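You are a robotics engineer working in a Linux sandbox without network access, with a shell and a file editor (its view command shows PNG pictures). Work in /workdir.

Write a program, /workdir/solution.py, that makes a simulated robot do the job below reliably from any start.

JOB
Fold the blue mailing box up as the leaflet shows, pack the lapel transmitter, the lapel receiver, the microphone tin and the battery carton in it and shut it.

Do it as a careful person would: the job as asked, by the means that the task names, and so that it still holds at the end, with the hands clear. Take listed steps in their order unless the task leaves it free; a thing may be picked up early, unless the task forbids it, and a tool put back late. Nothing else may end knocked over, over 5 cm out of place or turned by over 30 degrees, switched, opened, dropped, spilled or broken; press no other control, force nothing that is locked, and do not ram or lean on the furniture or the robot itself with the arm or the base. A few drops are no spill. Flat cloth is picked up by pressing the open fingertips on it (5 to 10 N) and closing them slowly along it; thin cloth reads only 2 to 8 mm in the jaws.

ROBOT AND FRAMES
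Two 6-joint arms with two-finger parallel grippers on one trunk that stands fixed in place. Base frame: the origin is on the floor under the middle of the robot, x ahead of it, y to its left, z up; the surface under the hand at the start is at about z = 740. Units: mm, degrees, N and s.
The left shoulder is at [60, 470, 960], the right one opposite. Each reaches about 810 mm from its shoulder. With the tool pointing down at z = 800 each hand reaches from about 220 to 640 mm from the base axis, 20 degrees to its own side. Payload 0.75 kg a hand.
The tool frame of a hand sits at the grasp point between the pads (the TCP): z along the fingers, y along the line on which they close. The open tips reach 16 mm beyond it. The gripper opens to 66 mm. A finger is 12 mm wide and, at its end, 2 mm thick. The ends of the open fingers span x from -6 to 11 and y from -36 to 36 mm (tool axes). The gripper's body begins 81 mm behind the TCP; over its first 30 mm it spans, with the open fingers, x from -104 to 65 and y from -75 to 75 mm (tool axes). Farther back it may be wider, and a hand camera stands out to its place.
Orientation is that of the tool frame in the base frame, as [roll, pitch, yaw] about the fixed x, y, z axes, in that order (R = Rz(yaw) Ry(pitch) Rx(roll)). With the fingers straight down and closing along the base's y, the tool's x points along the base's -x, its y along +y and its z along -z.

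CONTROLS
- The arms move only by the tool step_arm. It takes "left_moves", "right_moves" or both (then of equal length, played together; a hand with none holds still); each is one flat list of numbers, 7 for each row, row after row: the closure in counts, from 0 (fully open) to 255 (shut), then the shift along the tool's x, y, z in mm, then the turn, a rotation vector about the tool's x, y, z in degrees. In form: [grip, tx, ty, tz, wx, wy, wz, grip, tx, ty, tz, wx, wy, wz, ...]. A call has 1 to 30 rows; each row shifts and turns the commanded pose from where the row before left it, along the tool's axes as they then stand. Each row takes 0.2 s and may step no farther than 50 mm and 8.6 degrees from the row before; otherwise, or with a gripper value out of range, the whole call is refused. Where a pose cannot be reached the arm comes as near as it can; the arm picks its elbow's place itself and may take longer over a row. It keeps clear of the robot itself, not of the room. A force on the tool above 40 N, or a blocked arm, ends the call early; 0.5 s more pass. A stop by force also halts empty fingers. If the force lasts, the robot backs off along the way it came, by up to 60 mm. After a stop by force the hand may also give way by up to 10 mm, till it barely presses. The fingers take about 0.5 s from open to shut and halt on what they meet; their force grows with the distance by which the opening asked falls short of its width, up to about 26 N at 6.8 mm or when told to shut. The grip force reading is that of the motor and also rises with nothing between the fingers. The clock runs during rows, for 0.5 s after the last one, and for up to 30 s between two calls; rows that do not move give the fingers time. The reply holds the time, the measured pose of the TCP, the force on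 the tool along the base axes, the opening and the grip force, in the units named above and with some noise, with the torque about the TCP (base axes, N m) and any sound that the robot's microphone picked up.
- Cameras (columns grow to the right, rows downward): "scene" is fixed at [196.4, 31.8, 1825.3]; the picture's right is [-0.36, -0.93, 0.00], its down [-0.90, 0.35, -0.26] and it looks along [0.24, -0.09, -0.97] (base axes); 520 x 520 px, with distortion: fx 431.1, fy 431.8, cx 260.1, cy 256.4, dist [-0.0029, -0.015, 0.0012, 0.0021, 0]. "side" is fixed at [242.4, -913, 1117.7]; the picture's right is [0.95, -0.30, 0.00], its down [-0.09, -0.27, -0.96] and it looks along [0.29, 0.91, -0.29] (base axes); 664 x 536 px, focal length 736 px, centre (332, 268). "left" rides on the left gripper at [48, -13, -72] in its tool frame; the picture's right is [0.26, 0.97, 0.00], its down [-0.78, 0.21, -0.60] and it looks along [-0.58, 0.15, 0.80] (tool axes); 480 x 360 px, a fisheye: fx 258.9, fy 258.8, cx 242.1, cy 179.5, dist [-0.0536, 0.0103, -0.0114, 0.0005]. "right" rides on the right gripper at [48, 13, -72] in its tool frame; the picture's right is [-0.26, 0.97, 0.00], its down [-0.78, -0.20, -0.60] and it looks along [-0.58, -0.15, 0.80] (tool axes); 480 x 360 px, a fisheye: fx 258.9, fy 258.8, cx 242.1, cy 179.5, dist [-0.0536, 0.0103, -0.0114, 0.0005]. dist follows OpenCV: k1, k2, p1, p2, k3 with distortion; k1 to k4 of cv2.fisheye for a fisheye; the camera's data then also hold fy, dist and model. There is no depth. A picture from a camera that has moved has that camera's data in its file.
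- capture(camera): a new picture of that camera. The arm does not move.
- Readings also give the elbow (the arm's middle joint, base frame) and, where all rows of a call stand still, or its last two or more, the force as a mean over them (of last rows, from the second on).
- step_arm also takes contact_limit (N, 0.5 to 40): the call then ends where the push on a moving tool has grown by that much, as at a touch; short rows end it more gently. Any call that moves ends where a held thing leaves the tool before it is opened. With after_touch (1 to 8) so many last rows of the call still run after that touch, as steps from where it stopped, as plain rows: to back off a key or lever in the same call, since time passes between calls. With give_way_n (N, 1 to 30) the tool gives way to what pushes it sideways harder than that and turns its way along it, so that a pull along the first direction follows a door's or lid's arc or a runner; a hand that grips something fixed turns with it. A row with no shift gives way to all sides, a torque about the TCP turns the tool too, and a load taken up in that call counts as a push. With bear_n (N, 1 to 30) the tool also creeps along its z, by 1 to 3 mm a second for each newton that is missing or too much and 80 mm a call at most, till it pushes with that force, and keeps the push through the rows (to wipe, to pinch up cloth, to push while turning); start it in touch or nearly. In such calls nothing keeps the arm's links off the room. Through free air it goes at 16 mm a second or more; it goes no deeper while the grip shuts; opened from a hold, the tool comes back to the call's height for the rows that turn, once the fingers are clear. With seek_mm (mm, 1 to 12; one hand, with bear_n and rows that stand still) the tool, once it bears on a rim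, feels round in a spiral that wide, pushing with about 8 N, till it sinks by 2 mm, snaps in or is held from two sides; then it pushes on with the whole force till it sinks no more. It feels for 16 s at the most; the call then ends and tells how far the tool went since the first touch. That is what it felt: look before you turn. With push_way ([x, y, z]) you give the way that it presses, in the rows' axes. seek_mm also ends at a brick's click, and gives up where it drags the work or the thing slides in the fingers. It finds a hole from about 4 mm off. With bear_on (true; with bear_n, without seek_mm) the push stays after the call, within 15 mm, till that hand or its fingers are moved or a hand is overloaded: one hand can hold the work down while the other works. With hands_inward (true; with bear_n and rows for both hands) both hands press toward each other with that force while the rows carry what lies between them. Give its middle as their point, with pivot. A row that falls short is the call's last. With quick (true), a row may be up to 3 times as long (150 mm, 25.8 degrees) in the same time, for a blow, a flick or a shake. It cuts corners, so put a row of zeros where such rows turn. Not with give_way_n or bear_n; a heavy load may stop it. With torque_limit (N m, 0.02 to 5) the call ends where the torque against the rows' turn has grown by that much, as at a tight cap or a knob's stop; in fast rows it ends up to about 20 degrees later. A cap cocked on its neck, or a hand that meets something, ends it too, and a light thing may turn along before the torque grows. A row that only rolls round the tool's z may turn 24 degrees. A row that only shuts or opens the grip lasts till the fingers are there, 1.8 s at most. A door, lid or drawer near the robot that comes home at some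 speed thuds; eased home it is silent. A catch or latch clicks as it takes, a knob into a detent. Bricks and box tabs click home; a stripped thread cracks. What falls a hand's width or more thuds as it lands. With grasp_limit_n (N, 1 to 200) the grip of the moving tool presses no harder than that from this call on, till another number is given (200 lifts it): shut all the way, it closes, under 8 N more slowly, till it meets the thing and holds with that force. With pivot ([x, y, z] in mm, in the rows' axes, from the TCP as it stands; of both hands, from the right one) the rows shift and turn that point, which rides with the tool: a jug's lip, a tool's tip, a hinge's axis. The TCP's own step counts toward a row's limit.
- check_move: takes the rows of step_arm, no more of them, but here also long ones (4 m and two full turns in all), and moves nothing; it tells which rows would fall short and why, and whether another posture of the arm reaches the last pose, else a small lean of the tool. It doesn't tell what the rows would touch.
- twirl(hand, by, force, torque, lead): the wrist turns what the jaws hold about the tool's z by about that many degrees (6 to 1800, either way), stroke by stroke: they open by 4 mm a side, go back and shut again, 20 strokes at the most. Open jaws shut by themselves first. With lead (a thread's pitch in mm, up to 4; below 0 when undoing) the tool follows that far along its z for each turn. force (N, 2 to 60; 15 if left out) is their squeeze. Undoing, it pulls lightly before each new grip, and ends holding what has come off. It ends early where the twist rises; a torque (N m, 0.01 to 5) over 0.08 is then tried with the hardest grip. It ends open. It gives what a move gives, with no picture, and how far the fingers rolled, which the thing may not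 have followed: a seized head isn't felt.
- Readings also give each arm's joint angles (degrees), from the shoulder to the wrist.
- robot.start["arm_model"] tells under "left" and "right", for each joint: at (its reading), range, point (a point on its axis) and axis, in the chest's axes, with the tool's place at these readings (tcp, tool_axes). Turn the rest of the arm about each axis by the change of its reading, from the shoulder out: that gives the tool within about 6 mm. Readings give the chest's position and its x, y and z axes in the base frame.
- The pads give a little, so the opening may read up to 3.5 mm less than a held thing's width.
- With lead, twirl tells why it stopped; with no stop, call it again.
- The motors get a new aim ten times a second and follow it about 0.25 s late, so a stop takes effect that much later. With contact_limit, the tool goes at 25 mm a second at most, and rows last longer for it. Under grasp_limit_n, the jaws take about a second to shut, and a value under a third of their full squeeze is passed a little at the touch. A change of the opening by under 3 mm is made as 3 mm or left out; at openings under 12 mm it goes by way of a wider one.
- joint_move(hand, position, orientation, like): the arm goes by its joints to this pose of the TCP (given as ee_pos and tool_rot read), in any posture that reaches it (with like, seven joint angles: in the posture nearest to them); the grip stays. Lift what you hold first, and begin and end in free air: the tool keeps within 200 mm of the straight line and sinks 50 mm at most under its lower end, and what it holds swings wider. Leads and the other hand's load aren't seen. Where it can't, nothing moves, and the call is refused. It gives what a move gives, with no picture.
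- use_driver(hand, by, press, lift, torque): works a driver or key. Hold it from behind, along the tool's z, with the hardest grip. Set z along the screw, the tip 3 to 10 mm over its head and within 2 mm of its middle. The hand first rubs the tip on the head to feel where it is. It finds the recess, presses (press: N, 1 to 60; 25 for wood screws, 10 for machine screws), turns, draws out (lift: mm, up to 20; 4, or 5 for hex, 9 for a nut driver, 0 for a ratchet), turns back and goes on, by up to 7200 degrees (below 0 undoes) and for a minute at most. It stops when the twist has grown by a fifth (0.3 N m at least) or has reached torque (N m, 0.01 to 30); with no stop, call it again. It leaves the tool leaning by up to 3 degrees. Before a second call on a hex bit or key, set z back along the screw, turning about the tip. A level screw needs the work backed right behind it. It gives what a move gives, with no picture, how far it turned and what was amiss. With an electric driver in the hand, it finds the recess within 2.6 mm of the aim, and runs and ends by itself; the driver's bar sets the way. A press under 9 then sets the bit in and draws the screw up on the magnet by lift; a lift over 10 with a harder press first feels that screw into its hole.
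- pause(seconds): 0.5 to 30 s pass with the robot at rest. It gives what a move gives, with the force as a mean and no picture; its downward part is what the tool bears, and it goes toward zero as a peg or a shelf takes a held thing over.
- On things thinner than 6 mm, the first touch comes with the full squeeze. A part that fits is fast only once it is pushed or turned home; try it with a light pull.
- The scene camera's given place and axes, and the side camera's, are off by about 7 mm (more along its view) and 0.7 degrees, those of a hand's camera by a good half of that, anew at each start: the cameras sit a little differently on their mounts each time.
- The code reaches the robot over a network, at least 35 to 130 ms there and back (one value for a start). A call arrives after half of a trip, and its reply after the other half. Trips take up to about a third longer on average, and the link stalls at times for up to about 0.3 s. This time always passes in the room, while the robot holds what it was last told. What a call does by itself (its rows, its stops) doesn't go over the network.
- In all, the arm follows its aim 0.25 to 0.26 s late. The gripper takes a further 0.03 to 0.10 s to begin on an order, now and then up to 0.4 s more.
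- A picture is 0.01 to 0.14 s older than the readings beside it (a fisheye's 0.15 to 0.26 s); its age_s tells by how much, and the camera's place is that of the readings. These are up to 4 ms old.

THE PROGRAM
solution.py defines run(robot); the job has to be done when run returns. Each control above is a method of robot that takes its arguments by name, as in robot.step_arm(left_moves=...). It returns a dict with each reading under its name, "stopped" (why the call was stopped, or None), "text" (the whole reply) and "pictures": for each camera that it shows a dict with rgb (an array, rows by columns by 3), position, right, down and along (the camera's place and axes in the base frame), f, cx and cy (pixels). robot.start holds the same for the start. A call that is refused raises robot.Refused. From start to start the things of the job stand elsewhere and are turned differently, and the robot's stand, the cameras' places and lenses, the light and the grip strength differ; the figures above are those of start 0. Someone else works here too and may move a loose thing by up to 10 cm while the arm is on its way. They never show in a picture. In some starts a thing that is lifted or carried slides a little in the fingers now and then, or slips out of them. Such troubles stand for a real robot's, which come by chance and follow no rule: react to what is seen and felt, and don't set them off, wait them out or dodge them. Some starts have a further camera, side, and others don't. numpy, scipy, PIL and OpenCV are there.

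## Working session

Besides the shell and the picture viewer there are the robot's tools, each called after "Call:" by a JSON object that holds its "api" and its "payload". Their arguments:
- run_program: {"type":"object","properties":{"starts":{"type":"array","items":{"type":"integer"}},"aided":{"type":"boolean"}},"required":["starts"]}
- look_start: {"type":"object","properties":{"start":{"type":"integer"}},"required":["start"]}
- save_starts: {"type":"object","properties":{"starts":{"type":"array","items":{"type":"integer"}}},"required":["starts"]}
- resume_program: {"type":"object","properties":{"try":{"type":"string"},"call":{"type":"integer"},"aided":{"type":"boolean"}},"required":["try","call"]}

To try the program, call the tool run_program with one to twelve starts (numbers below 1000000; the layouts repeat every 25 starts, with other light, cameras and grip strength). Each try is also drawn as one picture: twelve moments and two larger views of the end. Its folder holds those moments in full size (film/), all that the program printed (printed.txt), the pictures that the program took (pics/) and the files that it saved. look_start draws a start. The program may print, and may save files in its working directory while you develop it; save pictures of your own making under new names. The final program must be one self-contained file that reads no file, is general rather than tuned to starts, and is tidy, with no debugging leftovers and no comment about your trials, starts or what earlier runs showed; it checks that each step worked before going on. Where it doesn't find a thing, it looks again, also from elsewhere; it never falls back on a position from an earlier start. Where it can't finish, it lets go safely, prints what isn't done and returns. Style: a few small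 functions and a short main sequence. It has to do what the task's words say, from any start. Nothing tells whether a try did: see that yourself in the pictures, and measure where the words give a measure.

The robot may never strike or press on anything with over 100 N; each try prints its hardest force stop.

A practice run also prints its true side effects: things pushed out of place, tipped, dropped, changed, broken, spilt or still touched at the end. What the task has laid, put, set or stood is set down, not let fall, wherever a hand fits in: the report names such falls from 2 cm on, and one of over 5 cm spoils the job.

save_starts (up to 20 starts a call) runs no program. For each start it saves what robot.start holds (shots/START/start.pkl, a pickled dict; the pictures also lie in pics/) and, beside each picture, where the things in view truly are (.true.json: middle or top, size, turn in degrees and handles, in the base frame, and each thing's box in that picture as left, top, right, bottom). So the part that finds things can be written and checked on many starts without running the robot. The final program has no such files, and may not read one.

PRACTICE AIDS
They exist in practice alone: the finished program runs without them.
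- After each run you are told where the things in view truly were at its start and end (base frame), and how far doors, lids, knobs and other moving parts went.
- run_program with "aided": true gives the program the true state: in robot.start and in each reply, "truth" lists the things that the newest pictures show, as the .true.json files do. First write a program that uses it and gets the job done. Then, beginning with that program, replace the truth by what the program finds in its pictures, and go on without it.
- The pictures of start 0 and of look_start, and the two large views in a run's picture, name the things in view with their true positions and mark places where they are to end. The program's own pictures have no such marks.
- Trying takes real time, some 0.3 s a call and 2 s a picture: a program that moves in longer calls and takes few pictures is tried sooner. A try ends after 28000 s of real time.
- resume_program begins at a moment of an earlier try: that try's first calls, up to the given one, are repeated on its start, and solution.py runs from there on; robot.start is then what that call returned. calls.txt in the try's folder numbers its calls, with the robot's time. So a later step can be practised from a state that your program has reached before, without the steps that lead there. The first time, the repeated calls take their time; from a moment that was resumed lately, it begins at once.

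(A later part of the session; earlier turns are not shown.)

```bash
cd /workdir; cat dev/p2_see.py dev/p3_calib.py
```

```text
# ---------------------------------------------------------------- pictures

def true_camera(pic, errors):
    if pic['name'] in HANDS:
        return correction(pic['name'], pic['joints'], errors) @ pic['given'] @ twist(errors[9:15])
    return pic['given'] @ twist(errors)


def clear_of_arms(arms, pic):
    """The mask of a picture's pixels that the robot doesn't hide."""
    rows, columns = np.indices(pic['rgb'].shape[:2])
    free = (np.hypot(columns - pic['cx'], rows - pic['cy']) < pic['f'] * 1.02).astype(np.uint8)
    for h, arm in arms.arm.items():
        hand = apply(arms.pose(h), hand_points(arms.width(h)))
        for points, radius in [(hand[:-len(BODY)], 4)] if h == pic['name'] else [(hand, 14), (arm_balls(h, arm.posture), 44)]:
            points = points[apply(inverse(pic['camera']), points)[:, 2] > radius]
            sizes = pic['f'] * radius / np.linalg.norm(points - pic['camera'][:3, 3], axis=1)
            for (u, v), size in zip(project(pic, pic['camera'], points), sizes):
                cv2.circle(free, (int(u), int(v)), int(size) + 1, 0, -1)
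    return free > 0


TABLE_POINTS = block((270, 600), (-520, 520), (TABLE, TABLE))


def colour_masks(arms, pic):
    """Sorts the pixels by their tint against that of the table's wood, whatever the light."""
    free = clear_of_arms(arms, pic)
    v = np.log(cv2.GaussianBlur(pic['rgb'].astype(np.float32), (0, 0), 0.6) + 8)
    table = sample(v * free[..., None], project(pic, pic['camera'], TABLE_POINTS[None]))[0]
    table = table[(table[:, 0] - table[:, 2] > 0.15) & (table[:, 0] > 4.2)]
    if len(table) > 40:
        arms.wood[pic['name']] = np.median(table, axis=0)
    v -= arms.wood.get(pic['name'], (5.1, 4.9, 4.65))
    red, blue, light = v[..., 0] - v[..., 1], v[..., 2] - v[..., 1], v[..., :2].mean(axis=2)
    wood = (np.abs(red) < 0.14) & (-0.24 < blue) & (blue < 0.16) & (light > -0.85)
    card = (red < -0.36) & (blue > 0.42)
    masks = {'wood': wood, 'card': card, 'thing': ~wood & ~card, 'red': red > 0.2, 'yellow': (blue < -0.3) & (light > -0.3),
             'green': (red < -0.31) & (blue < 0.27) & (light > -0.7), 'black': ~card & (light < -0.65),
             'grey': ~card & (red < -0.12) & (blue > 0.18) & (light > -0.55), 'seen': free}
    return {name: (mask & free).astype(np.float32) for name, mask in masks.items()}


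def look(arms, name='scene'):
    """A new picture, with its camera's true pose and its colours sorted."""
    pic = dict(arms.robot.capture(camera=name)['pictures'][name], name=name)
    pic['given'] = camera_pose(pic)
    if name in HANDS:
        pic['joints'] = arms.arm[name].angles(arms.last)
    pic['camera'] = true_camera(pic, arms.arm[name].errors if name in HANDS else arms.scene_errors)
    pic['colours'] = colour_masks(arms, pic)
    return pic


def sample(image, pixels):
    px = np.asarray(pixels, np.float32)
    return cv2.remap(image, px[..., 0], px[..., 1], cv2.INTER_LINEAR, borderMode=cv2.BORDER_CONSTANT)


class TopView:
    """A picture's colours, laid out on a patch of a level plane."""

    def __init__(self, pic, centre, span, mm, z=TABLE):
        self.eye, self.mm, self.z = pic['camera'][:3, 3], mm, z
        self.corner = np.asarray(centre[:2], float) - np.asarray(span) / 2
        grid = np.stack(np.meshgrid(*(np.arange(0, s, mm) for s in span), [z], indexing='ij'), -1)[:, :, 0]
        pixels = project(pic, pic['camera'], grid + np.r_[self.corner, 0])
        self.colour = {name: sample(mask, pixels) for name, mask in pic['colours'].items()}

    def draw(self, outlines, margin=0, around=None):
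        """The mask of some outlines, grown by a margin: on this view, or as a kernel around a point."""
        corner, shape = self.corner, self.colour['seen'].shape
        if around is not None:
            half = np.ceil((np.abs(np.concatenate(outlines) - around).max(axis=0) + margin) / self.mm).astype(int) + 1
            corner, shape = around - half * self.mm, 2 * half + 1
        mask = np.zeros(shape, np.uint8)
        for outline in outlines:
            points = np.round((outline - corner)[:, ::-1] / self.mm * 8).astype(np.int32)
            cv2.fillPoly(mask, [points], 1, shift=3)
            if margin:
                cv2.polylines(mask, [points], True, 1, int(2 * margin / self.mm), shift=3)
        return mask.astype(np.float32)

    def card(self):
        """The card's mask, without the blue floor beyond the table."""
        wood = cv2.morphologyEx((self.colour['wood'] > 0.7).astype(np.uint8), cv2.MORPH_OPEN, np.ones((3, 3)))
        table = np.zeros(wood.shape, np.float32)
        if wood.any():
            cv2.fillConvexPoly(table, cv2.convexHull(cv2.findNonZero(wood)), 1)
        return self.colour['card'] * table

    def peak(self, scores):
        """The highest score and its place."""
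        return scores.max(), self.corner + self.mm * np.array(np.unravel_index(scores.argmax(), scores.shape))


def summed(image, kernel):
    return cv2.filter2D(image, -1, kernel, borderType=cv2.BORDER_CONSTANT)


# ---------------------------------------------------------------- seeing the box

def outline_samples(spacing=7.0):
    """Points along the panels' borders: panel, place on the blank, and direction of the border."""
    names, points, along = [], [], []
    for name, (_, _, _, outline) in PANELS.items():
        corners = np.array(outline, float)
        for a, b in zip(corners, np.roll(corners, -1, axis=0)):
            n = max(1, int(np.linalg.norm(b - a) / spacing))
            for k in range(n):
                names.append(name)
                points.append(a + (b - a) * (k + 0.5) / n)
                along.append(unit(b - a))
    return np.array([list(PANELS).index(n) for n in names]), np.array(points), np.array(along)


EDGE_PANEL, EDGE_POINT, EDGE_ALONG = outline_samples()


def edge_points(folds):
    """The borders' points in the box's frame, their directions, and the step from there to the card's face."""
    T = np.array(list(panel_frames(folds).values()))[EDGE_PANEL]
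    half = T[:, :3, 2] * CARD / 2
    return (np.einsum('nij,nj->ni', T[:, :3, :2], EDGE_POINT) + T[:, :3, 3] + half,
            np.einsum('nij,nj->ni', T[:, :3, :2], EDGE_ALONG), half)


def silhouette(pic, camera, folds):
    """The box's mask in a picture, with the camera given in the box's frame."""
    h, w = pic['rgb'].shape[:2]
    mask = np.zeros((h * 2, w * 2), np.uint8)
    for name, T in panel_frames(folds).items():
        corners = np.array(PANELS[name][3], float)
        border = np.concatenate([np.linspace(a, b, 10, endpoint=False) for a, b in zip(corners, np.roll(corners, -1, 0))])
        for z in (0, CARD):
            px = project(pic, camera, apply(T, np.c_[border, np.full(len(border), z)]))
            cv2.fillPoly(mask, [np.round(np.clip(px * 2 + 0.5, -5000, 5000) * 8).astype(np.int32)], 1, shift=3)
    return cv2.resize(mask.astype(np.float32), (w, h), interpolation=cv2.INTER_AREA)


def match_edges(pic, camera, folds, reach):
    """For the points of the box's silhouette: where card turns to wood within reach of them.
    Gives their numbers, the face they lie on, the picture's normals and the pixels found."""
    middle, along, half = edge_points(folds)
    px = project(pic, camera, middle)
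    tangent = project(pic, camera, middle + along) - px
    normal = np.c_[tangent[:, 1], -tangent[:, 0]] / (np.linalg.norm(tangent, axis=1, keepdims=True) + 1e-9)
    face = np.sum((project(pic, camera, middle + half) - px) * normal, axis=1)
    mask = silhouette(pic, camera, folds)
    probe = (np.abs(face)[:, None] + np.array([2.0, 4.0, 7.0]))[..., None] * normal[:, None]
    ahead, behind = sample(mask, px[:, None] + probe), sample(mask, px[:, None] - probe)
    out = np.where(ahead.max(1) < 0.3, 1, 0) - np.where(behind.max(1) < 0.3, 1, 0)
    normal = normal * out[:, None]
    start = px + np.abs(face)[:, None] * normal
    steps = np.arange(-reach - 4, reach + 4.01, 0.5)
    across = start[:, None] + steps[None, :, None] * normal[:, None]
    card, wood = (sample(pic['colours'][name], across) > 0.5 for name in ('card', 'wood'))
    red = sample(pic['rgb'][..., 0].astype(np.float32), across)
    edge = card[:, :-14] & card[:, 2:-12] & wood[:, 12:-2] & wood[:, 14:]
    rise = np.where(edge, red[:, 9:-5] - red[:, 5:-9], 0) * np.exp(-0.5 * (steps[7:-7] / (0.8 * reach + 1))**2)
    best = rise.argmax(axis=1)
    good = np.flatnonzero((out != 0) & (rise.max(axis=1) > 8) & (apply(inverse(camera), middle)[:, 2] > 25))
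    window = red[good[:, None], best[good, None] + np.arange(15)]
    low, high = window[:, :3].mean(1, keepdims=True), window[:, -3:].mean(1, keepdims=True)
    share = np.clip((window - low) / np.maximum(high - low, 1), 0, 1)
    offset = steps[best[good] + 14] + 0.25 - 0.5 * share.sum(axis=1)
    return good, np.sign(face * out)[good], normal[good], start[good] + offset[:, None] * normal[good]


def edge_errors(pic, camera, folds, match):
    good, face, normal, found = match
    middle, _, half = edge_points(folds) if folds else FLAT_EDGES
    return np.sum((project(pic, camera, middle[good] + face[:, None] * half[good]) - found) * normal, axis=1)


FLAT_EDGES = edge_points({})


def fit_edges(views, x, reaches):
    """Fits unknowns x, each in units of its likely size, to the box's edges. A view is a picture, the
    numbers of its unknowns, and a function of them that gives the camera in the box's frame and the folds.
    Gives the unknowns, and for each view the errors that are left, in pixels."""
    for reach in reaches:
        matches = [match_edges(pic, *model(x[own]), reach) for pic, own, model in views]
        for _ in range(2):
            stiffness, pull, left = 0.5 * np.eye(len(x)), 0.5 * x, []
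            for (pic, own, model), match in zip(views, matches):
                errors = edge_errors(pic, *model(x[own]), match)
                slopes = np.array([edge_errors(pic, *model(x[own] + step), match) - errors
                                   for step in 0.01 * np.eye(len(own))]) / 0.01
                weighted = slopes / (1 + (errors / max(0.7, reach / 4))**2)
                stiffness[np.ix_(own, own)] += weighted @ slopes.T
                pull[own] += weighted @ errors
                left.append(errors)
            x = x - np.linalg.solve(stiffness, pull)
    return x, left


def search_box(pic, box, yaws):
    """The place, at one of these yaws, at which the box covers most card and least wood."""
    view = TopView(pic, (450, 0), (800, 1300), 3.0)
    evidence, found = view.card() - view.colour['wood'], []
    for yaw in yaws:
        kernel = view.draw(box.outlines(view.eye, box.folds, np.r_[box.place[:2], yaw]), around=box.place[:2])
        score, place = view.peak(summed(evidence, kernel))
        found.append((score, *place, yaw))
    return np.array(max(found)[1:])


def fit_box(pic, box):
    """Refines the box's place by its edges. Gives the angles that its folds seem to have."""
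    start, names = box.place.copy(), list(box.folds)

    def model(v):
        return (inverse(box.pose(start + v[:3] * (10, 10, 3))) @ pic['camera'],
                {name: box.folds[name] + 6 * change for name, change in zip(names, v[3:])})
    x, (errors,) = fit_edges([(pic, np.arange(3 + len(names)), model)], np.zeros(3 + len(names)), (6, 4, 2))
    if np.sum(np.abs(errors) < 1) < 25:
        raise Trouble('the box cannot be made out')
    box.place = start + x[:3] * (10, 10, 3)
    return model(x)[1]


def locate(arms, box):
    """Finds the box anew with the scene camera. Gives that picture."""
    pic = look(arms)
    box.place = search_box(pic, box, box.place[2] + np.arange(-30, 31, 3))
    fit_box(pic, box)
    return pic


def find_blank(arms):
    park(arms)
    pic = look(arms)
    x, y, yaw = search_box(pic, Box((400, 0, 0), 1), np.arange(-180, 180, 3))
    box = Box((x, y, yaw), 1) if abs(yaw) < 90 else Box((x, y, wrap(yaw + 180)), -1)
    fit_box(pic, box)
    return box


def still_covered(pic, box, panel):
    """Of the table that a panel should have left bare, the share that card still covers."""
    view = TopView(pic, box.place, (600, 900), 2.0)
    flat = box.outlines(view.eye, {})[list(PANELS).index(panel)]
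    bare = view.draw([flat]) * (1 - view.draw(box.outlines(view.eye, box.folds), 6))
    card, wood = np.sum(bare * view.card()), np.sum(bare * view.colour['wood'])
    return card / max(card + wood, 30)


# ---------------------------------------------------------------- calibration

ARM_ERROR_SIZES = np.r_[0.4, 0.5, 0.6, 1.0, 2.5, 3.5, 6, 6, 4, 3, 3, 4, 0.4, 0.4, 0.4]
SCENE_ERROR_SIZES = np.r_[4, 4, 8, 0.3, 0.3, 0.5]
PLACE_ERROR_SIZES = np.r_[30, 30, 3]
SURVEY_POSES = ((40, 200, 0, 55, 0), (60, 120, -25, 50, -60), (40, 130, 0, 80, -90),
                (0, 100, 0, 50, 0), (40, 130, 0, 75, 90), (20, 150, 25, 50, 60))


def survey_pictures(arms, hand, box):
    """Pictures of the flat blank from a hand in several postures."""
    centre = np.minimum(apply(box.pose(), (0, 60, 0)), (440, np.inf, np.inf))
    s, heading, pics = SIDE[hand], bearing(hand, centre), []
    for back, height, turn, slope, roll in SURVEY_POSES:
        T = frame(centre + rot(UP, heading + s * turn) @ (-back, 0, height), tool_axes(heading + s * turn, slope, s * roll))
        while joints_for(hand, T)[1] < 25:
            T[:3, 3] -= rot(UP, heading) @ (10, 0, 0)
        arms.travel({hand: Mark(T, width=OPEN)}, clear=TABLE + 80, rest=2)
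        pics.append(look(arms, hand))
    park(arms, hand)
    return pics


def calibrate(arms, box, surveys):
    """Fits both arms' joint offsets, the three cameras' mounts and the blank's places to the surveys."""
    sizes = np.r_[ARM_ERROR_SIZES, ARM_ERROR_SIZES, SCENE_ERROR_SIZES, np.tile(PLACE_ERROR_SIZES, len(surveys))]
    numbers = {'left': np.arange(15), 'right': np.arange(15, 30), 'scene': np.arange(30, 36)}

    def view(pic, k, place):
        own = np.r_[numbers[pic['name']], 36 + 3 * k + np.arange(3)]
        return pic, own, lambda v: (
            inverse(box.pose(place + (v * sizes[own])[-3:])) @ true_camera(pic, (v * sizes[own])[:-3]), {})
    known = np.r_[arms.arm['left'].errors, arms.arm['right'].errors, arms.scene_errors, np.zeros(3 * len(surveys))]
    x, left = fit_edges([view(pic, k, place) for k, (place, pics) in enumerate(surveys) for pic in pics],
                        known / sizes, (50, 40, 25, 12, 6, 3) if len(surveys) == 1 else (8, 3))
    x *= sizes
    names = [pic['name'] for _, pics in surveys for pic in pics]
    for name in numbers:
        errors = np.concatenate([e for e, n in zip(left, names) if n == name])
        if np.sum(np.abs(errors) < 1) < (60 if name == 'scene' else 250):
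            raise Trouble('the %s camera does not agree with the blank' % name)
    for h, arm in arms.arm.items():
        arm.errors = x[numbers[h]]
        arm.meant = arms.pose(h)
        arm.posture = arm.strained = arm.joints(arm.meant)
    arms.scene_errors = x[numbers['scene']]
    arms.surveys = [(place + change, pics) for (place, pics), change in zip(surveys, x[36:].reshape(-1, 3))]
    box.place = arms.surveys[-1][0].copy()


def survey(arms, box):
    """Learns where the hands and cameras truly are, with the flat blank as the gauge."""
    pics, place = [locate(arms, box)], box.place.copy()
    for hand in HANDS:
        pics += survey_pictures(arms, hand, box)
    locate(arms, box)
    if np.abs(box.place - place).max() > 2:
        raise Trouble('the blank was moved during the survey')
    calibrate(arms, box, arms.surveys + [(place, pics)])
```

```bash
cd /workdir; cat dev/p4_items.py dev/x_util.py dev/e1.py dev/lg.sh dev/mk.sh dev/last.sh
```

```text
# ---------------------------------------------------------------- the things to pack

class Item:
    """A thing to pack: its size, the shares of the colours that mark it, and its berth (offset from
    the box's middle and heading of its length). Its place is x, y and the heading of its length."""

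    def __init__(self, name, length, width, colours, berth):
        self.name, self.length, self.width, self.colours, self.berth = name, length, width, colours, berth
        self.round, self.place = length == width, None

    def outline(self, heading, lean):
        """The outline around its middle, seen with its top displaced against its foot by lean."""
        turns = np.linspace(0, 2 * np.pi, 24)
        corners = np.c_[np.cos(turns), np.sin(turns)] if self.round else np.array(rectangle(-1, 1, -1, 1))
        face = corners * (self.length / 2, self.width / 2) @ rot(UP, heading)[:2, :2].T
        return cv2.convexHull(np.float32(np.r_[face - lean / 2, face + lean / 2]))[:, 0]


ITEM_HEIGHT = 19.0


def microphone_set():
    return [Item('lapel transmitter', 64, 46, {'black': 0.25, 'green': 0.06}, (43, -22, 0)),
            Item('lapel receiver', 64, 46, {'grey': 0.35, 'green': 0.06}, (-43, -22, 0)),
            Item('microphone tin', 49, 49, {'red': 0.45}, (42, 36, -90)),
            Item('battery carton', 54, 31, {'yellow': 0.3}, (-42, 35, -90))]


def match_item(view, item, headings, lean):
    """The best place for a blob of the item's shape and colours with free ground around it, and its score."""
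    found, middle = [], np.zeros(2)
    for heading in [0] if item.round else headings:
        outline = [item.outline(heading, lean)]
        body, gap, ring = (view.draw(outline, margin, middle) for margin in (0, 2, 10))

        def share(colour):
            return summed(view.colour[colour], body) / body.sum()
        clutter = view.colour['thing'] + 0.5 * (1 - view.colour['seen'])
        scores = share('thing') - (summed(clutter, ring) - summed(clutter, gap)) / (ring.sum() - gap.sum())
        for colour, least in item.colours.items():
            scores *= np.clip(share(colour) / least, 0.7 * (colour == 'green'), 1)
        score, place = view.peak(scores)
        found.append((score, *place, heading))
    return max(found)[0], np.array(max(found)[1:])


def spot_item(pic, item, centre=(480, 0), span=(640, 1400)):
    """Looks for an item in a picture, and notes its place if it is there."""
    z = TABLE + ITEM_HEIGHT / 2
    _, place = match_item(TopView(pic, centre, span, 3.0, z), item, range(0, 180, 15), np.zeros(2))
    view = TopView(pic, place, (130, 130), 1.0, z)
    lean = (place[:2] - view.eye[:2]) * ITEM_HEIGHT / (view.eye[2] - z)
    score, place = match_item(view, item, place[2] + np.arange(-21, 22, 3), lean)
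    if item.round:
        place[2] = bearing('left' if place[1] > 0 else 'right', place)
    if score > 0.55:
        item.place = place
    return score > 0.55


def find_item(arms, item):
    """Looks for an item with the scene camera, and failing that with each hand's, from place to place."""
    park(arms)
    if spot_item(look(arms), item):
        return
    for x, y in ((250, 460), (390, 430), (510, 400), (270, 170), (410, 170)):
        for hand in HANDS:
            arms.travel({hand: Mark(frame((x, y * SIDE[hand], 950), tool_axes(0, 85)), width=OPEN)}, rest=2)
            found = spot_item(look(arms, hand), item)
            park(arms, hand)
            if found:
                return
    raise Trouble('the %s is nowhere to be seen' % item.name)


STEEP = 80
HOVER = frame((0, 0, -110))


def grip_pose(hand, place, slope, skew=0):
    """The tool's pose for an item at a place, with the fingers closing across its width."""
    outward = bearing(hand, place)
    axes = tool_axes(outward + wrap(2 * (place[2] - outward)) / 2 + skew, slope)
    return frame(np.r_[place[:2], TABLE + 12] - axes @ (3.5, 0, 9), axes)


def awkwardness(hand, T):
    """How near a grip comes to the end of the arm's reach, to the robot's stand and to the things at the back."""
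    (q, spare), (over, spare_over) = joints_for(hand, T), joints_for(hand, T @ HOVER)
    body = apply(T, BODY)
    if min(spare, spare_over) < 20 or q[1] > 66 or over[4] > 108 or abs(q[3] - over[3]) > 25 or abs(q[5]) > 155:
        return np.inf
    if np.any((body[:, 0] < 195) & (body[:, 2] < 850)):
        return np.inf
    return 3 * max(0, q[1] - 58) + max(0, body[:, 0].max() - max(620, T[0, 3] + 40))


def plan_grip(item):
    """The hand, slope and skew for the steepest and squarest grip that comes easily."""
    cost, *way = min((abs(STEEP - slope) + abs(skew) + awkwardness(hand, grip_pose(hand, item.place, slope, skew))
                      - 0.05 * SIDE[hand] * item.place[1], hand, slope, skew)
                     for hand in HANDS for slope in range(50, 111, 10) for skew in (0, 12, -12, 24, -24))
    if cost == np.inf:
        raise Trouble('the %s is out of reach' % item.name)
    return way


def hover_over(arms, item):
    """Brings a hand over the item, and follows it with that hand's camera if it has been moved."""
    for _ in range(3):
        hand, slope, skew = plan_grip(item)
        park(arms, *(h for h in HANDS if h != hand))
        expected = grip_pose(hand, item.place, slope, skew)
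        arms.travel({hand: Mark(expected @ HOVER, width=OPEN)}, rest=2)
        if not spot_item(look(arms, hand), item, item.place, (330, 330)):
            break
        T = grip_pose(hand, item.place, slope, skew)
        if np.abs(untwist(inverse(expected) @ T)).max() < 15:
            return hand, slope, T
    raise Trouble('the %s is not where it was seen' % item.name)


def check_held(arms, hand, item):
    if not 12 < arms.width(hand) < item.width + 8:
        raise Slipped('the %s is not in the fingers' % item.name)


def set_down(arms, hand, T):
    """Lowers what the hand holds until it stands, opens a little and rises."""
    arms.move({hand: [Mark(frame(6 * UP) @ T), Mark(T, -2 * UP)]}, step=14, rest=2)
    arms.move({hand: Mark(T, width=min(OPEN, arms.width(hand) + 11))}, rest=2, grasp_limit_n=200)
    arms.move({hand: Mark(T @ HOVER)}, step=20, rest=2)


def carry(arms, item, goal, height, floor=0.0, gap=20):
    """Takes an item to a goal, no higher than need be, and sees that it stands there."""
    hand, slope, start = hover_over(arms, item)
    end = frame(floor * UP) @ grip_pose(hand, goal, slope)
    arms.move({hand: [Mark(start @ frame((0, 0, -back)), width=min(OPEN, item.width + gap)) for back in (70, 25, 0)]}, step=14, rest=1)
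    arms.move({hand: Mark(start, width=0)}, rest=6, grasp_limit_n=20)
    check_held(arms, hand, item)
    try:
        arms.travel({hand: Mark(frame(height * UP) @ end)}, clear=start[2, 3] + height, rest=1)
        check_held(arms, hand, item)
    except Trouble:
        if arms.width(hand) > 12:
            arms.travel({hand: Mark(frame(height * UP) @ start)}, clear=start[2, 3] + height)
            set_down(arms, hand, start)
        raise
    set_down(arms, hand, end)
    arms.move({hand: Mark(end @ HOVER, width=OPEN)}, rest=2)
    if not spot_item(look(arms, hand), item, goal, (200, 200)) or np.linalg.norm(item.place[:2] - goal[:2]) > 20:
        raise Trouble('the %s is not where it was put' % item.name)


def in_the_way(item, box):
    """Whether an item lies where the box is worked on, or where the grip for packing it doesn't come easily."""
    x, y, _ = item.place
    return (x < 650 and -385 < y * box.mirror < 410) or plan_grip(item)[1] != STEEP


def set_aside(arms, item, items):
    """Moves an item to a free spot at its end of the table: the flatter the grip, the farther out."""
    hand, slope, _ = plan_grip(item)
    others = [other.place[:2] for other in items if other is not item and other.place is not None]

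    def cost(spot):
        crowding = sum(max(0, 100 - np.linalg.norm(spot - other)) for other in others)
        return 20 * crowding + np.linalg.norm(spot - item.place[:2]) + 3 * abs(spot[0] - np.interp(slope, (60, 80), (530, 390)))
    spot = min((np.array([x, y * SIDE[hand]]) for x in range(330, 531, 10) for y in (440, 470)), key=cost)
    carry(arms, item, np.r_[spot, bearing(hand, spot)], 32)


def clear_away(arms, box, item, items):
    find_item(arms, item)
    if in_the_way(item, box):
        set_aside(arms, item, items)
    park(arms)


def inside(box, item):
    x, y, _ = apply(inverse(box.pose()), np.r_[item.place[:2], TABLE])
    return abs(x) < 80 and abs(y) < 55


def pack(arms, box, item, items):
    find_item(arms, item)
    locate(arms, box)
    if plan_grip(item)[1] != STEEP:
        set_aside(arms, item, items)
    x, y, heading = item.berth
    berth = np.r_[apply(flat_pose(*box.place), (x, y, 0))[:2], heading + box.place[2]]
    carry(arms, item, berth, 68, floor=CARD - 1, gap=12 if inside(box, item) else 20)
    park(arms)


# ================================================================ DEV ONLY
import pickle, os, time, functools
np.set_printoptions(precision=1,suppress=True,linewidth=200)
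SHORT={'left':'L','right':'R','front':'F','back':'B','wall':'w','lid wing':'wing','inner':'in','lid flap':'flap',' ':''}
LOG=open('log.txt','a'); TRUTH={}; BASE=[0]; STATE={}; VERBOSE=[1]
def truth(r): return {t['name'].replace('blue mailing box','box').replace('box ',''):t for t in r.get('truth',[])}
def short(k):
    for a,b in SHORT.items(): k=k.replace(a,b)
    return k
def angles(t=None):
    t=TRUTH if t is None else t; b=t.get('box',{})
    return '%s %s%s '%(b.get('centre',[0])[:2],b.get('yaw'),' tilt %s'%b['tilt'] if b.get('tilt') else '')+' '.join('%s=%d'%(short(k),round(v['now'])) for k,v in sorted(t.items()) if 'now' in v and abs(v['now'])>1.5)
def log(*a): print(*[round(float(v),2) if isinstance(v,(float,np.floating)) else v for v in a],file=LOG,flush=True)
def ncall(A): return BASE[0]+A.robot._n-1
class Spy:
    def __init__(s,r): s.__dict__['r']=r
    def __getattr__(s,k): return getattr(s.r,k)
    def capture(s,**kw):
        r=s.r.capture(**kw); t=truth(r)
        if kw['camera']=='scene': TRUTH.clear()
        TRUTH.update(t); return r
    def step_arm(s,**kw):
        r=s.r.step_arm(**kw)
        odd={k:v for k,v in r.items() if k not in STD and not k.startswith(('left_','right_')) and 'joints allow' not in k}
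        if odd or r['stopped']: log('!! call',BASE[0]+s.r._n-1,str(odd)[:110],str(r['stopped'])[:80])
        return r
STD=('stops so far','stopped','text','clock','chest position','chest axes','truth','pictures')
def true_place():
    t=TRUTH; b=t['box']; ys=[]
    for k,v in t.items():
        if k in('front wall','back wall') and 'axis' in v:
            a=np.degrees(np.arctan2(v['axis'][1],v['axis'][0])); ys.append(b['yaw']+(a-b['yaw']+90)%180-90)
    return np.r_[b['centre'][:2],wrap(2*np.mean(ys+[b['yaw']]))/2]
def hook(name,after=None,before=None):
    f=globals()[name]
    @functools.wraps(f)
    def g(*a,**k):
        if before: before(*a,**k)
        r=f(*a,**k)
        if after: after(r,*a,**k)
        return r
    globals()[name]=g
def snap(A,tag):
    A.robot.capture(camera='scene'); log('#',ncall(A),tag,angles())
def _fit(r,pic,box):
    if VERBOSE[0]: log('  fit',pic['name'],box.place,'err',box.place-true_place() if 'box' in TRUTH else '',' '.join('%s=%d'%(k,v) for k,v in r.items() if 'ear' not in k) if VERBOSE[0]>1 else '','|',angles() if VERBOSE[0]>1 else '')
hook('fit_box',_fit)
hook('calibrate',lambda r,A,box,s:log('  calib',A.arm['left'].errors,A.arm['right'].errors,A.scene_errors,'place err',box.place-true_place() if 'box' in TRUTH else ''))
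hook('still_covered',lambda r,pic,box,p:log('  covered',p,r) if r>0.05 else 0)
def _spot(r,pic,it,*a):
    t=TRUTH.get(it.name); log('  spot',pic['name'],it.name.split()[1],'%.2f'%STATE['score'],it.place if r else 'NOT FOUND','err' if t and r else '',np.r_[it.place[:2]-t['centre'][:2],0 if it.round else wrap(2*(it.place[2]-t['yaw']-90))/2] if t and r else '')
hook('spot_item',_spot); hook('match_item',lambda r,*a:STATE.update(score=r[0]))
hook('check_held',before=lambda A,h,it:log('  held',A.width(h),A.last[h+'_grip_force']) if VERBOSE[0] else 0)
hook('drag',before=lambda A,box,goal:log('  drag',box.place,'->',goal))
def save(A,name,*rest):
    d={k:v for k,v in A.__dict__.items() if k not in('robot','last','surveys')}
    d['arm']={h:a.__dict__ for h,a in A.arm.items()}
    pickle.dump((d,STATE['box'].__dict__,[i.place for i in STATE['items']],ncall(A)),open('%s.pkl'%name,'wb'))
def restore(robot,path):
    A=Arms.__new__(Arms); d,b,pl,BASE[0]=pickle.load(open('/workdir/runs/'+path+'.pkl','rb')); A.__dict__.update(d); A.robot,A.last,A.surveys=Spy(robot),robot.start,[]
    for h in HANDS: a=Arm.__new__(Arm); a.__dict__.update(d['arm'][h]); A.arm[h]=a
    if 'left_ee_pos' not in A.last: A.last=robot.pause(seconds=0.5)
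    box=Box.__new__(Box); box.__dict__.update(b); items=microphone_set()
    for i,p in zip(items,pl): i.place=p
    STATE.update(box=box,items=items); return A,box,items
hook('plan',before=lambda box,items:STATE.update(box=box,items=items))
_attempt=attempt
def attempt(arms,step,*a):
    if not isinstance(arms.robot,Spy): arms.robot=Spy(arms.robot)
    def logged(arms,*a):
        n=ncall(arms); t0=time.time()
        if 'box' in STATE: save(arms,'c%d'%n)
        log('>',n,step.__name__,*[getattr(x,'name',x) for x in a if not isinstance(x,(Box,list))])
        try: r=step(arms,*a)
        except Exception as e: log('TROUBLE',ncall(arms),repr(e)[:150],angles()); raise
        log('< ok %ds'%(time.time()-t0),angles()); return r
    return _attempt(arms,logged,*a)
def resume(robot,path,first,last=99):
    A,box,items=restore(robot,path)
    for st in plan(box,items)[first:last]: attempt(A,*st[1:])
    return A,box,items
VERBOSE[0]=1
#!/bin/bash
# lg.sh RUN [from-pattern]
R=/workdir/runs/$1; cat $R/log.txt | sed -e 's/ [LR][BF]ear=\(8[4-9]\|9[0-2]\)//g; s/ [LR]side=\(8[6-9]\|90\)//g; s/\.0\b//g; s/  */ /g; s/\[ /[/g; s/ |\s*$//' | cut -c1-170 | sed -n "/${2:-^}/,\$p"
#!/bin/bash
cd /workdir; cat dev/p[0-9]*.py dev/x_util.py "$@" > solution.py; python3 -m py_compile solution.py
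#!/bin/bash
ls -d /workdir/runs/* | sort -V | tail -1
```

```bash
cd /workdir; dev/lg.sh 064_start13 roll_front | cut -c1-220 | head -120; ls runs/064_start13 | head -50
```

```text
> 245 roll_front
 fit scene [423.8 31.2 -1.3] err [2.8 -0.8 -0.5]
 drag [423.8 31.2 -1.3] -> [410. 80. 0.]
 fit scene [417.8 69.1 1.1] err [2.8 0.1 -0.7]
 drag [417.8 69.1 1.1] -> [410. 80. 0.]
 fit scene [415.6 72.8 1.1] err [2.6 -0.2 -0.8]
 fit scene [415.7 73.1 1.1] err [2.7 0.1 -0.7]
 fit scene [416.9 73.8 0.7] err [2.9 -0.2 -0.4]
 fit scene [416.6 74.1 1. ] err [2.6 0.1 -0.1]
!! call 273 {'stopped in row 30 (left hand)': 'the held thing left the tool; the commanded pose is now the measured one'} stopped in row 30 (left hand): the held thing le
TROUBLE 273 Slipped('stopped in row 30 (left hand): the held thing left the tool; the commanded pose is now the measured one') [414, 74] -179 Fw=35 LFear=83 Lside=84 Rsid
!! call 275 {'stopped in row 6 (left hand)': 'the held thing left the tool; the commanded pose is now the measured one'} stopped in row 6 (left hand): the held thing left
!! call 276 {'heard': 'thud'} None
> 282 roll_front
 fit scene [411.3 181.4 0.5] err [5.3 -0.6 -0.5]
 drag [411.3 181.4 0.5] -> [410. 80. 0.]
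 fit scene [423.3 99.2 -2.3] err [4.3 -0.8 -1. ]
 drag [423.3 99.2 -2.3] -> [410. 80. 0.]
 fit scene [420.3 89.1 -2.6] err [4.3 -0.9 -0.7]
 fit scene [421. 89.7 -2.7] err [5. -0.3 -0.8]
 fit scene [420.9 91.8 -2.4] err [3.9 -0.2 -0.6]
 fit scene [421.1 93.2 -2.3] err [3.1 -0.8 -0.5]
 fit scene [420.7 94.1 -2.3] err [3.7 0.1 -0.5]
 fit scene [420.4 94.1 -2.3] err [3.4 0.1 -0.5]
 fit scene [420.4 93.6 -2.4] err [3.4 -0.4 -0.6]
 fit scene [421.1 91.4 -2.5] err [3.1 -0.6 -0.6]
 covered front 1
TROUBLE 355 Trouble('the front has not stayed folded') [418, 92] 178 Fw=17 inw=47 LFear=83 Rside=85 wtop=22
> 358 roll_front
 fit scene [420.8 91.5 -2.4] err [2.8 -0.5 -0.5]
 drag [420.8 91.5 -2.4] -> [410. 80. 0.]
 fit scene [419.1 85.8 -2.3] err [3.1 -1.2 -0.5]
 drag [419.1 85.8 -2.3] -> [410. 80. 0.]
 fit scene [419. 85.2 -2.1] err [3. -0.8 -0.3]
 fit scene [419.2 85.7 -2.1] err [3.2 -0.3 -0.3]
 fit scene [420.2 89.1 -2.1] err [3.2 0.1 -0.3]
 fit scene [420.2 89.7 -2.1] err [3.2 -0.3 -0.3]
 fit scene [420.1 90.8 -2.1] err [3.1 -0.2 -0.3]
 fit scene [419.7 91.4 -2.2] err [3.7 -0.6 -0.4]
 fit scene [419.4 90.7 -2.2] err [3.4 -0.3 -0.4]
 fit scene [419.7 88.3 -2.4] err [3.7 -0.7 -0.6]
 covered front 1
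TROUBLE 431 Trouble('the front has not stayed folded') [416, 89] 178 Fw=17 inw=46 LFear=83 wtop=21
c116.pkl
c152.pkl
c162.pkl
c197.pkl
c216.pkl
c245.pkl
c282.pkl
c34.pkl
c358.pkl
c47.pkl
c59.pkl
c6.pkl
c60.pkl
c72.pkl
calls.txt
film
film.png
log.txt
pics
printed.txt
solution.py
```

```bash
cd /workdir; sed -n '255,285p' runs/064_start13/calls.txt | cut -c1-200; ls runs/064_start13/film runs/064_start13/pics | head -120 | tr '\n' ' '; dev/lg.sh 064_start10 roll_front | cut -c1-200 | head -40; cat dev/old2/p4_fold.py | sed -n '1,80p'
```

```text
255 603.5 s step_arm
256 603.5 s capture
257 608.2 s step_arm
258 610.2 s step_arm
259 610.2 s capture
260 613.5 s step_arm
261 614.8 s step_arm
262 616.1 s step_arm
263 621.5 s step_arm
264 624.7 s step_arm
265 624.7 s capture
266 631.6 s step_arm
267 632.9 s step_arm
268 635.4 s step_arm
269 637.0 s step_arm
270 637.0 s capture
271 640.5 s step_arm
272 644.0 s step_arm
273 651.9 s step_arm
274 655.0 s step_arm
275 657.5 s step_arm
276 658.9 s step_arm
277 661.4 s step_arm
278 662.2 s joint_move
279 662.9 s step_arm
280 667.1 s step_arm
281 667.9 s joint_move
282 668.6 s step_arm
283 668.6 s capture
284 673.4 s step_arm
285 678.5 s step_arm
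runs/064_start13/film: 00_0s.png 01_94s.png 02_217s.png 03_348s.png 04_429s.png 05_551s.png 06_685s.png 07_731s.png 08_807s.png 09_863s.png 10_918s.png 11_996s.png  runs/064_start13/pics: 000_left.json 000_left.png 000_right.json 000_right.png 000_scene.json 000_scene.png 000_side.json 000_side.png 007_scene.json 007_scene.png 008_scene.json 008_scene.png 010_left.json 010_left.png 013_left.json 013_left.png 015_left.json 015_left.png 018_left.json 018_left.png 020_left.json 020_left.png 023_left.json 023_left.png 027_right.json 027_right.png 029_right.json 029_right.png 032_right.json 032_right.png 034_right.json 034_right.png 037_right.json 037_right.png 039_right.json 039_right.png 042_scene.json 042_scene.png 044_scene.json 044_scene.png 047_right.json 047_right.png 057_right.json 057_right.png 060_scene.json 060_scene.png 062_right.json 062_right.png 073_right.json 073_right.png 075_scene.json 075_scene.png 076_scene.json 076_scene.png 078_left.json 078_left.png 088_left.json 088_left.png 091_scene.json 091_scene.png 097_scene.json 097_scene.png 103_scene.json 103_scene.png 109_scene.json 109_scene.png 110_scene.json 110_scene.png 112_left.json 112_left.png 114_left.json 114_left.png 117_left.json 117_left.png 119_left.json 119_left.png 121_left.json 121_left.png 124_left.json 124_left.png 127_right.json 127_right.png 130_right.json 130_right.png 132_right.json 132_right.png 134_right.json 134_right.png 137_right.json 137_right.png 139_right.json 139_right.png 141_scene.json 141_scene.png 143_scene.json 143_scene.png 149_scene.json 149_scene.png 155_scene.json 155_scene.png 158_scene.json 158_scene.png 164_scene.json 164_scene.png 181_scene.json > 246 roll_front
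 fit scene [425.5 -26.7 1.1] err [1.5 1.3 0.1]
 drag [425.5 -26.7 1.1] -> [410. -80. 0.]
 fit scene [420.1 -66.6 -1.3] err [1.1 1.4 -0.3]
 drag [420.1 -66.6 -1.3] -> [410. -80. 0.]
 fit scene [417.2 -71.4 -1.2] err [1.2 1.6 -0.1]
 fit scene [417.1 -71.5 -1.2] err [1.1 1.5 -0.1]
 fit scene [418.2 -72.9 -1. ] err [1.2 1.1 0.1]
 fit scene [419.4 -73.5 -0.6] err [1.4 0.5 0.1]
 fit scene [421.4 -73.4 0. ] err [2.4 0.6 0. ]
 fit scene [421.8 -74. 0.1] err [2.8 -0. 0.5]
 fit scene [418.9 -73.1 -0.6] err [-0.1 0.9 -0.2]
!! call 299 {'stopped in row 1 (left hand)': 'the force on the tool passed its limit at 40 N (the readings are from after stopped in row 1 (left hand): the force on the t
TROUBLE 299 Trouble('stopped in row 1 (left hand): the force on the tool passed its limit at 40 N (the readings are from after the stop); the commanded pose is no [419, -
> 306 roll_front
 fit scene [304.7 -458.5 -11.1] err [44.7 -47.5 1.1]
 drag [304.7 -458.5 -11.1] -> [410. -80. 0.]
!! call 308 {'left hand out of reach, approached as far as the arm can': 'row 25 (row 25: joint 2 at its end (1 is at the None
TROUBLE 308 Trouble('a pose was out of reach') [260, -411] -12 tilt 30 Fw=88 inw=110 wtop=44
!! call 309 {'right hand out of reach, approached as far as the arm can': "row 1 (row 1: the arm can't take that pose from None
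!! call 311 {'heard': 'thud'} None
> 316 roll_front
TROUBLE 317 Trouble('the box cannot be made out') [174, -581] -28 


# ---------------------------------------------------------------- folding

SIGN = {1: '+', -1: '-'}


class Box:
    """The box's frame has x away from the robot and y towards the lid, so it is
    a mirrored frame where the lid lies to the right."""

    def __init__(self, x, y, yaw, mirror):
        self.place, self.mirror, self.folds = np.array([x, y, yaw], float), mirror, {}
        self.lid_hand, self.front_hand = HANDS[::mirror]

    def pose(self, place=None):
        return flat_pose(*(self.place if place is None else place)) @ np.diag([1, self.mirror, 1, 1])

    def mark(self, point, axes, tip, push=(0, 0, 0), width=None):
        """Puts a point of the tool (tip) at a point of the box."""
        B = self.pose()
        R = B[:3, :3] @ axes
        return Mark(frame(apply(B, point) - R @ np.asarray(tip, float), R * (1, self.mirror, 1)), B[:3, :3] @ push, width)


def fingertip(axes, y=0.0):
    """The lowest corner of a fingertip, in the tool's frame."""
    return np.array([3.5 - 4.5 * np.clip(axes[2, 0] / 0.15, -1, 1), y, 15.0])


class Crease:
    """A crease of the flat blank, seen from the place where a finger works on it."""

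    def __init__(self, point, outward, reach):
        self.point, self.out, self.reach = np.r_[point, CARD / 2], np.r_[outward, 0.0], reach

    def ways(self, angle):
        """The directions along the panel and of its folding, at this angle."""
        c, s = cos_sin(angle)
        return c * self.out + s * UP, c * UP - s * self.out

    def at(self, angle, radius, behind=0.0):
        along, onward = self.ways(angle)
        return self.point + radius * along - behind * onward

    def push(self, angle, onward, inward=0.0):
        return np.dot((-inward, onward), self.ways(angle))


def hold_down(arms, box, hand, spot, heading, slope=60, roll=0, force=18):
    axes = tool_axes(heading, slope, roll)
    tip = fingertip(axes)
    arms.travel({hand: box.mark((*spot, 40), axes, tip, width=0)})
    arms.move({hand: [box.mark((*spot, 6), axes, tip), box.mark((*spot, CARD), axes, tip, (0, 0, -force))]}, step=12)


def let_go(arms, hand, height=70):
    here = arms.here(hand)
    arms.move({hand: [here.shifted((0, 0, 0)), here.shifted((0, 0, height))]}, step=15)


def prying_axes(crease, lean, flip, undercut=15):
    """An open hand over a panel's edge, with the outer finger's pad tilted up towards it.
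    The hand leans along the crease by an angle. Gives the axes and that finger's tip."""
    (c, s), (cl, sl) = cos_sin(undercut), cos_sin(lean)
    along = cl * (-s * crease.out - c * UP) + sl * np.cross(UP, crease.out)
    axes = aim(along, flip * (c * crease.out - s * UP))
    return axes, fingertip(axes, flip * OPEN / 2)


def pry(arms, box, hand, holder, crease, lean, flip, angle=28):
    """Presses a fingertip against a flat panel's edge and lifts it by friction till the crease gives.
    If the edge slips off, the finger springs inwards, and it begins again."""
    axes, tip = prying_axes(crease, lean, flip)
    out, edge = crease.out, crease.at(0, crease.reach, CARD / 2)
    held, outward = arms.here(holder), box.pose()[:3, :3] @ out
    arms.travel({hand: box.mark(edge + 9 * out + 25 * UP, axes, tip, width=OPEN)})
    for force in (14, 16, 18, 20):
        arms.move({hand: [box.mark(edge + 9 * out + 3 * UP, axes, tip), box.mark(edge + 7 * out, axes, tip, -5 * UP)]}, step=8)
        arms.move({hand: box.mark(edge, axes, tip, -force * out - 5 * UP), holder: Mark(held.pose, held.push + 0.6 * force * outward)},
```

```bash
cd /workdir; cat runs/*/log.txt runs/*/printed.txt 2>/dev/null | grep -o "stopped[ a-z]*[0-9]* *([a-z ]*): [a-z ]*" | sed 's/[0-9]\+/N/' | sort | uniq -c | sort -rn | head; cat runs/*/log.txt 2>/dev/null | grep "^!!" | grep -v "stopped in row" | cut -c1-110 | sed 's/[0-9]\+/N/g' | sort | uniq -c | sort -rn | head -12; grep -n "def slide" -A28 dev/old2/p4_fold.py
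```

```text
      6 stopped in row N (left hand): the force on the tool passed its limit at 
      4 stopped in row N (right hand): the force on the tool passed its limit at 
      3 stopped in row N (left hand): the held thing left the tool
     24 !! call N {'right hand out of reach, approached as far as the arm can': 'row N (row N: joint N at its end (N
      9 !! call N {'left hand out of reach, approached as far as the arm can': 'row N (row N: joint N at its end (N 
      8 !! call N None {'stops so far': 'N, the hardest at N N'}
      4 !! call N {'the right wrist leant on something, up to N N': ''}
      3 !! call N {'left hand out of reach, approached as far as the arm can': 'row N (row N: joint N at its end (
      3 !! call N {'heard': 'click, click'}
      2 !! call N {'right hand out of reach, approached as far as the arm can': 'row N (row N: joint N at its end 
      2 !! call N {'heard': 'thud'} None
      1 !! call N {'right hand out of reach, approached as far as the arm can': "row N (row N: the arm can't take th
      1 !! call N {'left hand out of reach, approached as far as the arm can': 'row N (row N: the arm would meet the
121:def slide(arms, box, holder, goal):
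122-    """Slides the box to a place under the hand that holds it down."""
123-    held, start = arms.here(holder), arms.pose(holder)
124-    wanted, done = np.r_[goal - box.place[:2], 0.0], np.zeros(3)
125-    for force in (7, 10, 12):
126-        if np.linalg.norm(wanted - done) > 4:
127-            push = -15 * UP + force * unit(wanted - done)
128-            arms.move({holder: [Mark(frame(shift) @ held.pose, push) for shift in (done, wanted)]}, step=10, rest=1)
129-            done = (arms.pose(holder) - start)[:3, 3] * (1, 1, 0)
130-    arms.move({holder: Mark(frame(done) @ held.pose, held.push)})
131-    box.place[:2] += done[:2]
132-
133-
134-def raise_side(arms, box, s):
135-    hand, holder = box.front_hand, box.lid_hand
136-    y, lean, heading = (-35, 35, -65) if s > 0 else (25, -10, -85)
137-    crease = Crease((s * HALF_W, y), (s, 0), 53)
138-    hold_down(arms, box, holder, (-35 * s, y), heading, 52)
139-    if s < 0:
140-        slide(arms, box, holder, (428, box.place[1]))
141-    locate(arms, box)
142-    pry(arms, box, hand, holder, crease, lean, 1)
143-    locate(arms, box)
144-    fold_over(arms, box, hand, holder, crease, lean, 1, 149)
145-    park(arms, hand)
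146-    let_go(arms, holder)
147-    box.folds.update({'side' + SIGN[s]: 92, 'front ear' + SIGN[s]: -30, 'back ear' + SIGN[s]: -30})
148-    log_state(arms, box, 'side', hand, np.zeros(3))
149-
```

```bash
cd /workdir; cat runs/*/log.txt 2>/dev/null | grep -i "left the tool" | grep -v "stopped in row" | cut -c1-260 | head; grep -rn "left the tool" runs/0[3-6]*/printed.txt 2>/dev/null | cut -c1-250 | head -5; cp -r dev/p[0-9]*.py dev/x_util.py $(mkdir -p dev/old3; echo dev/old3)
```

```text
(no output)
```

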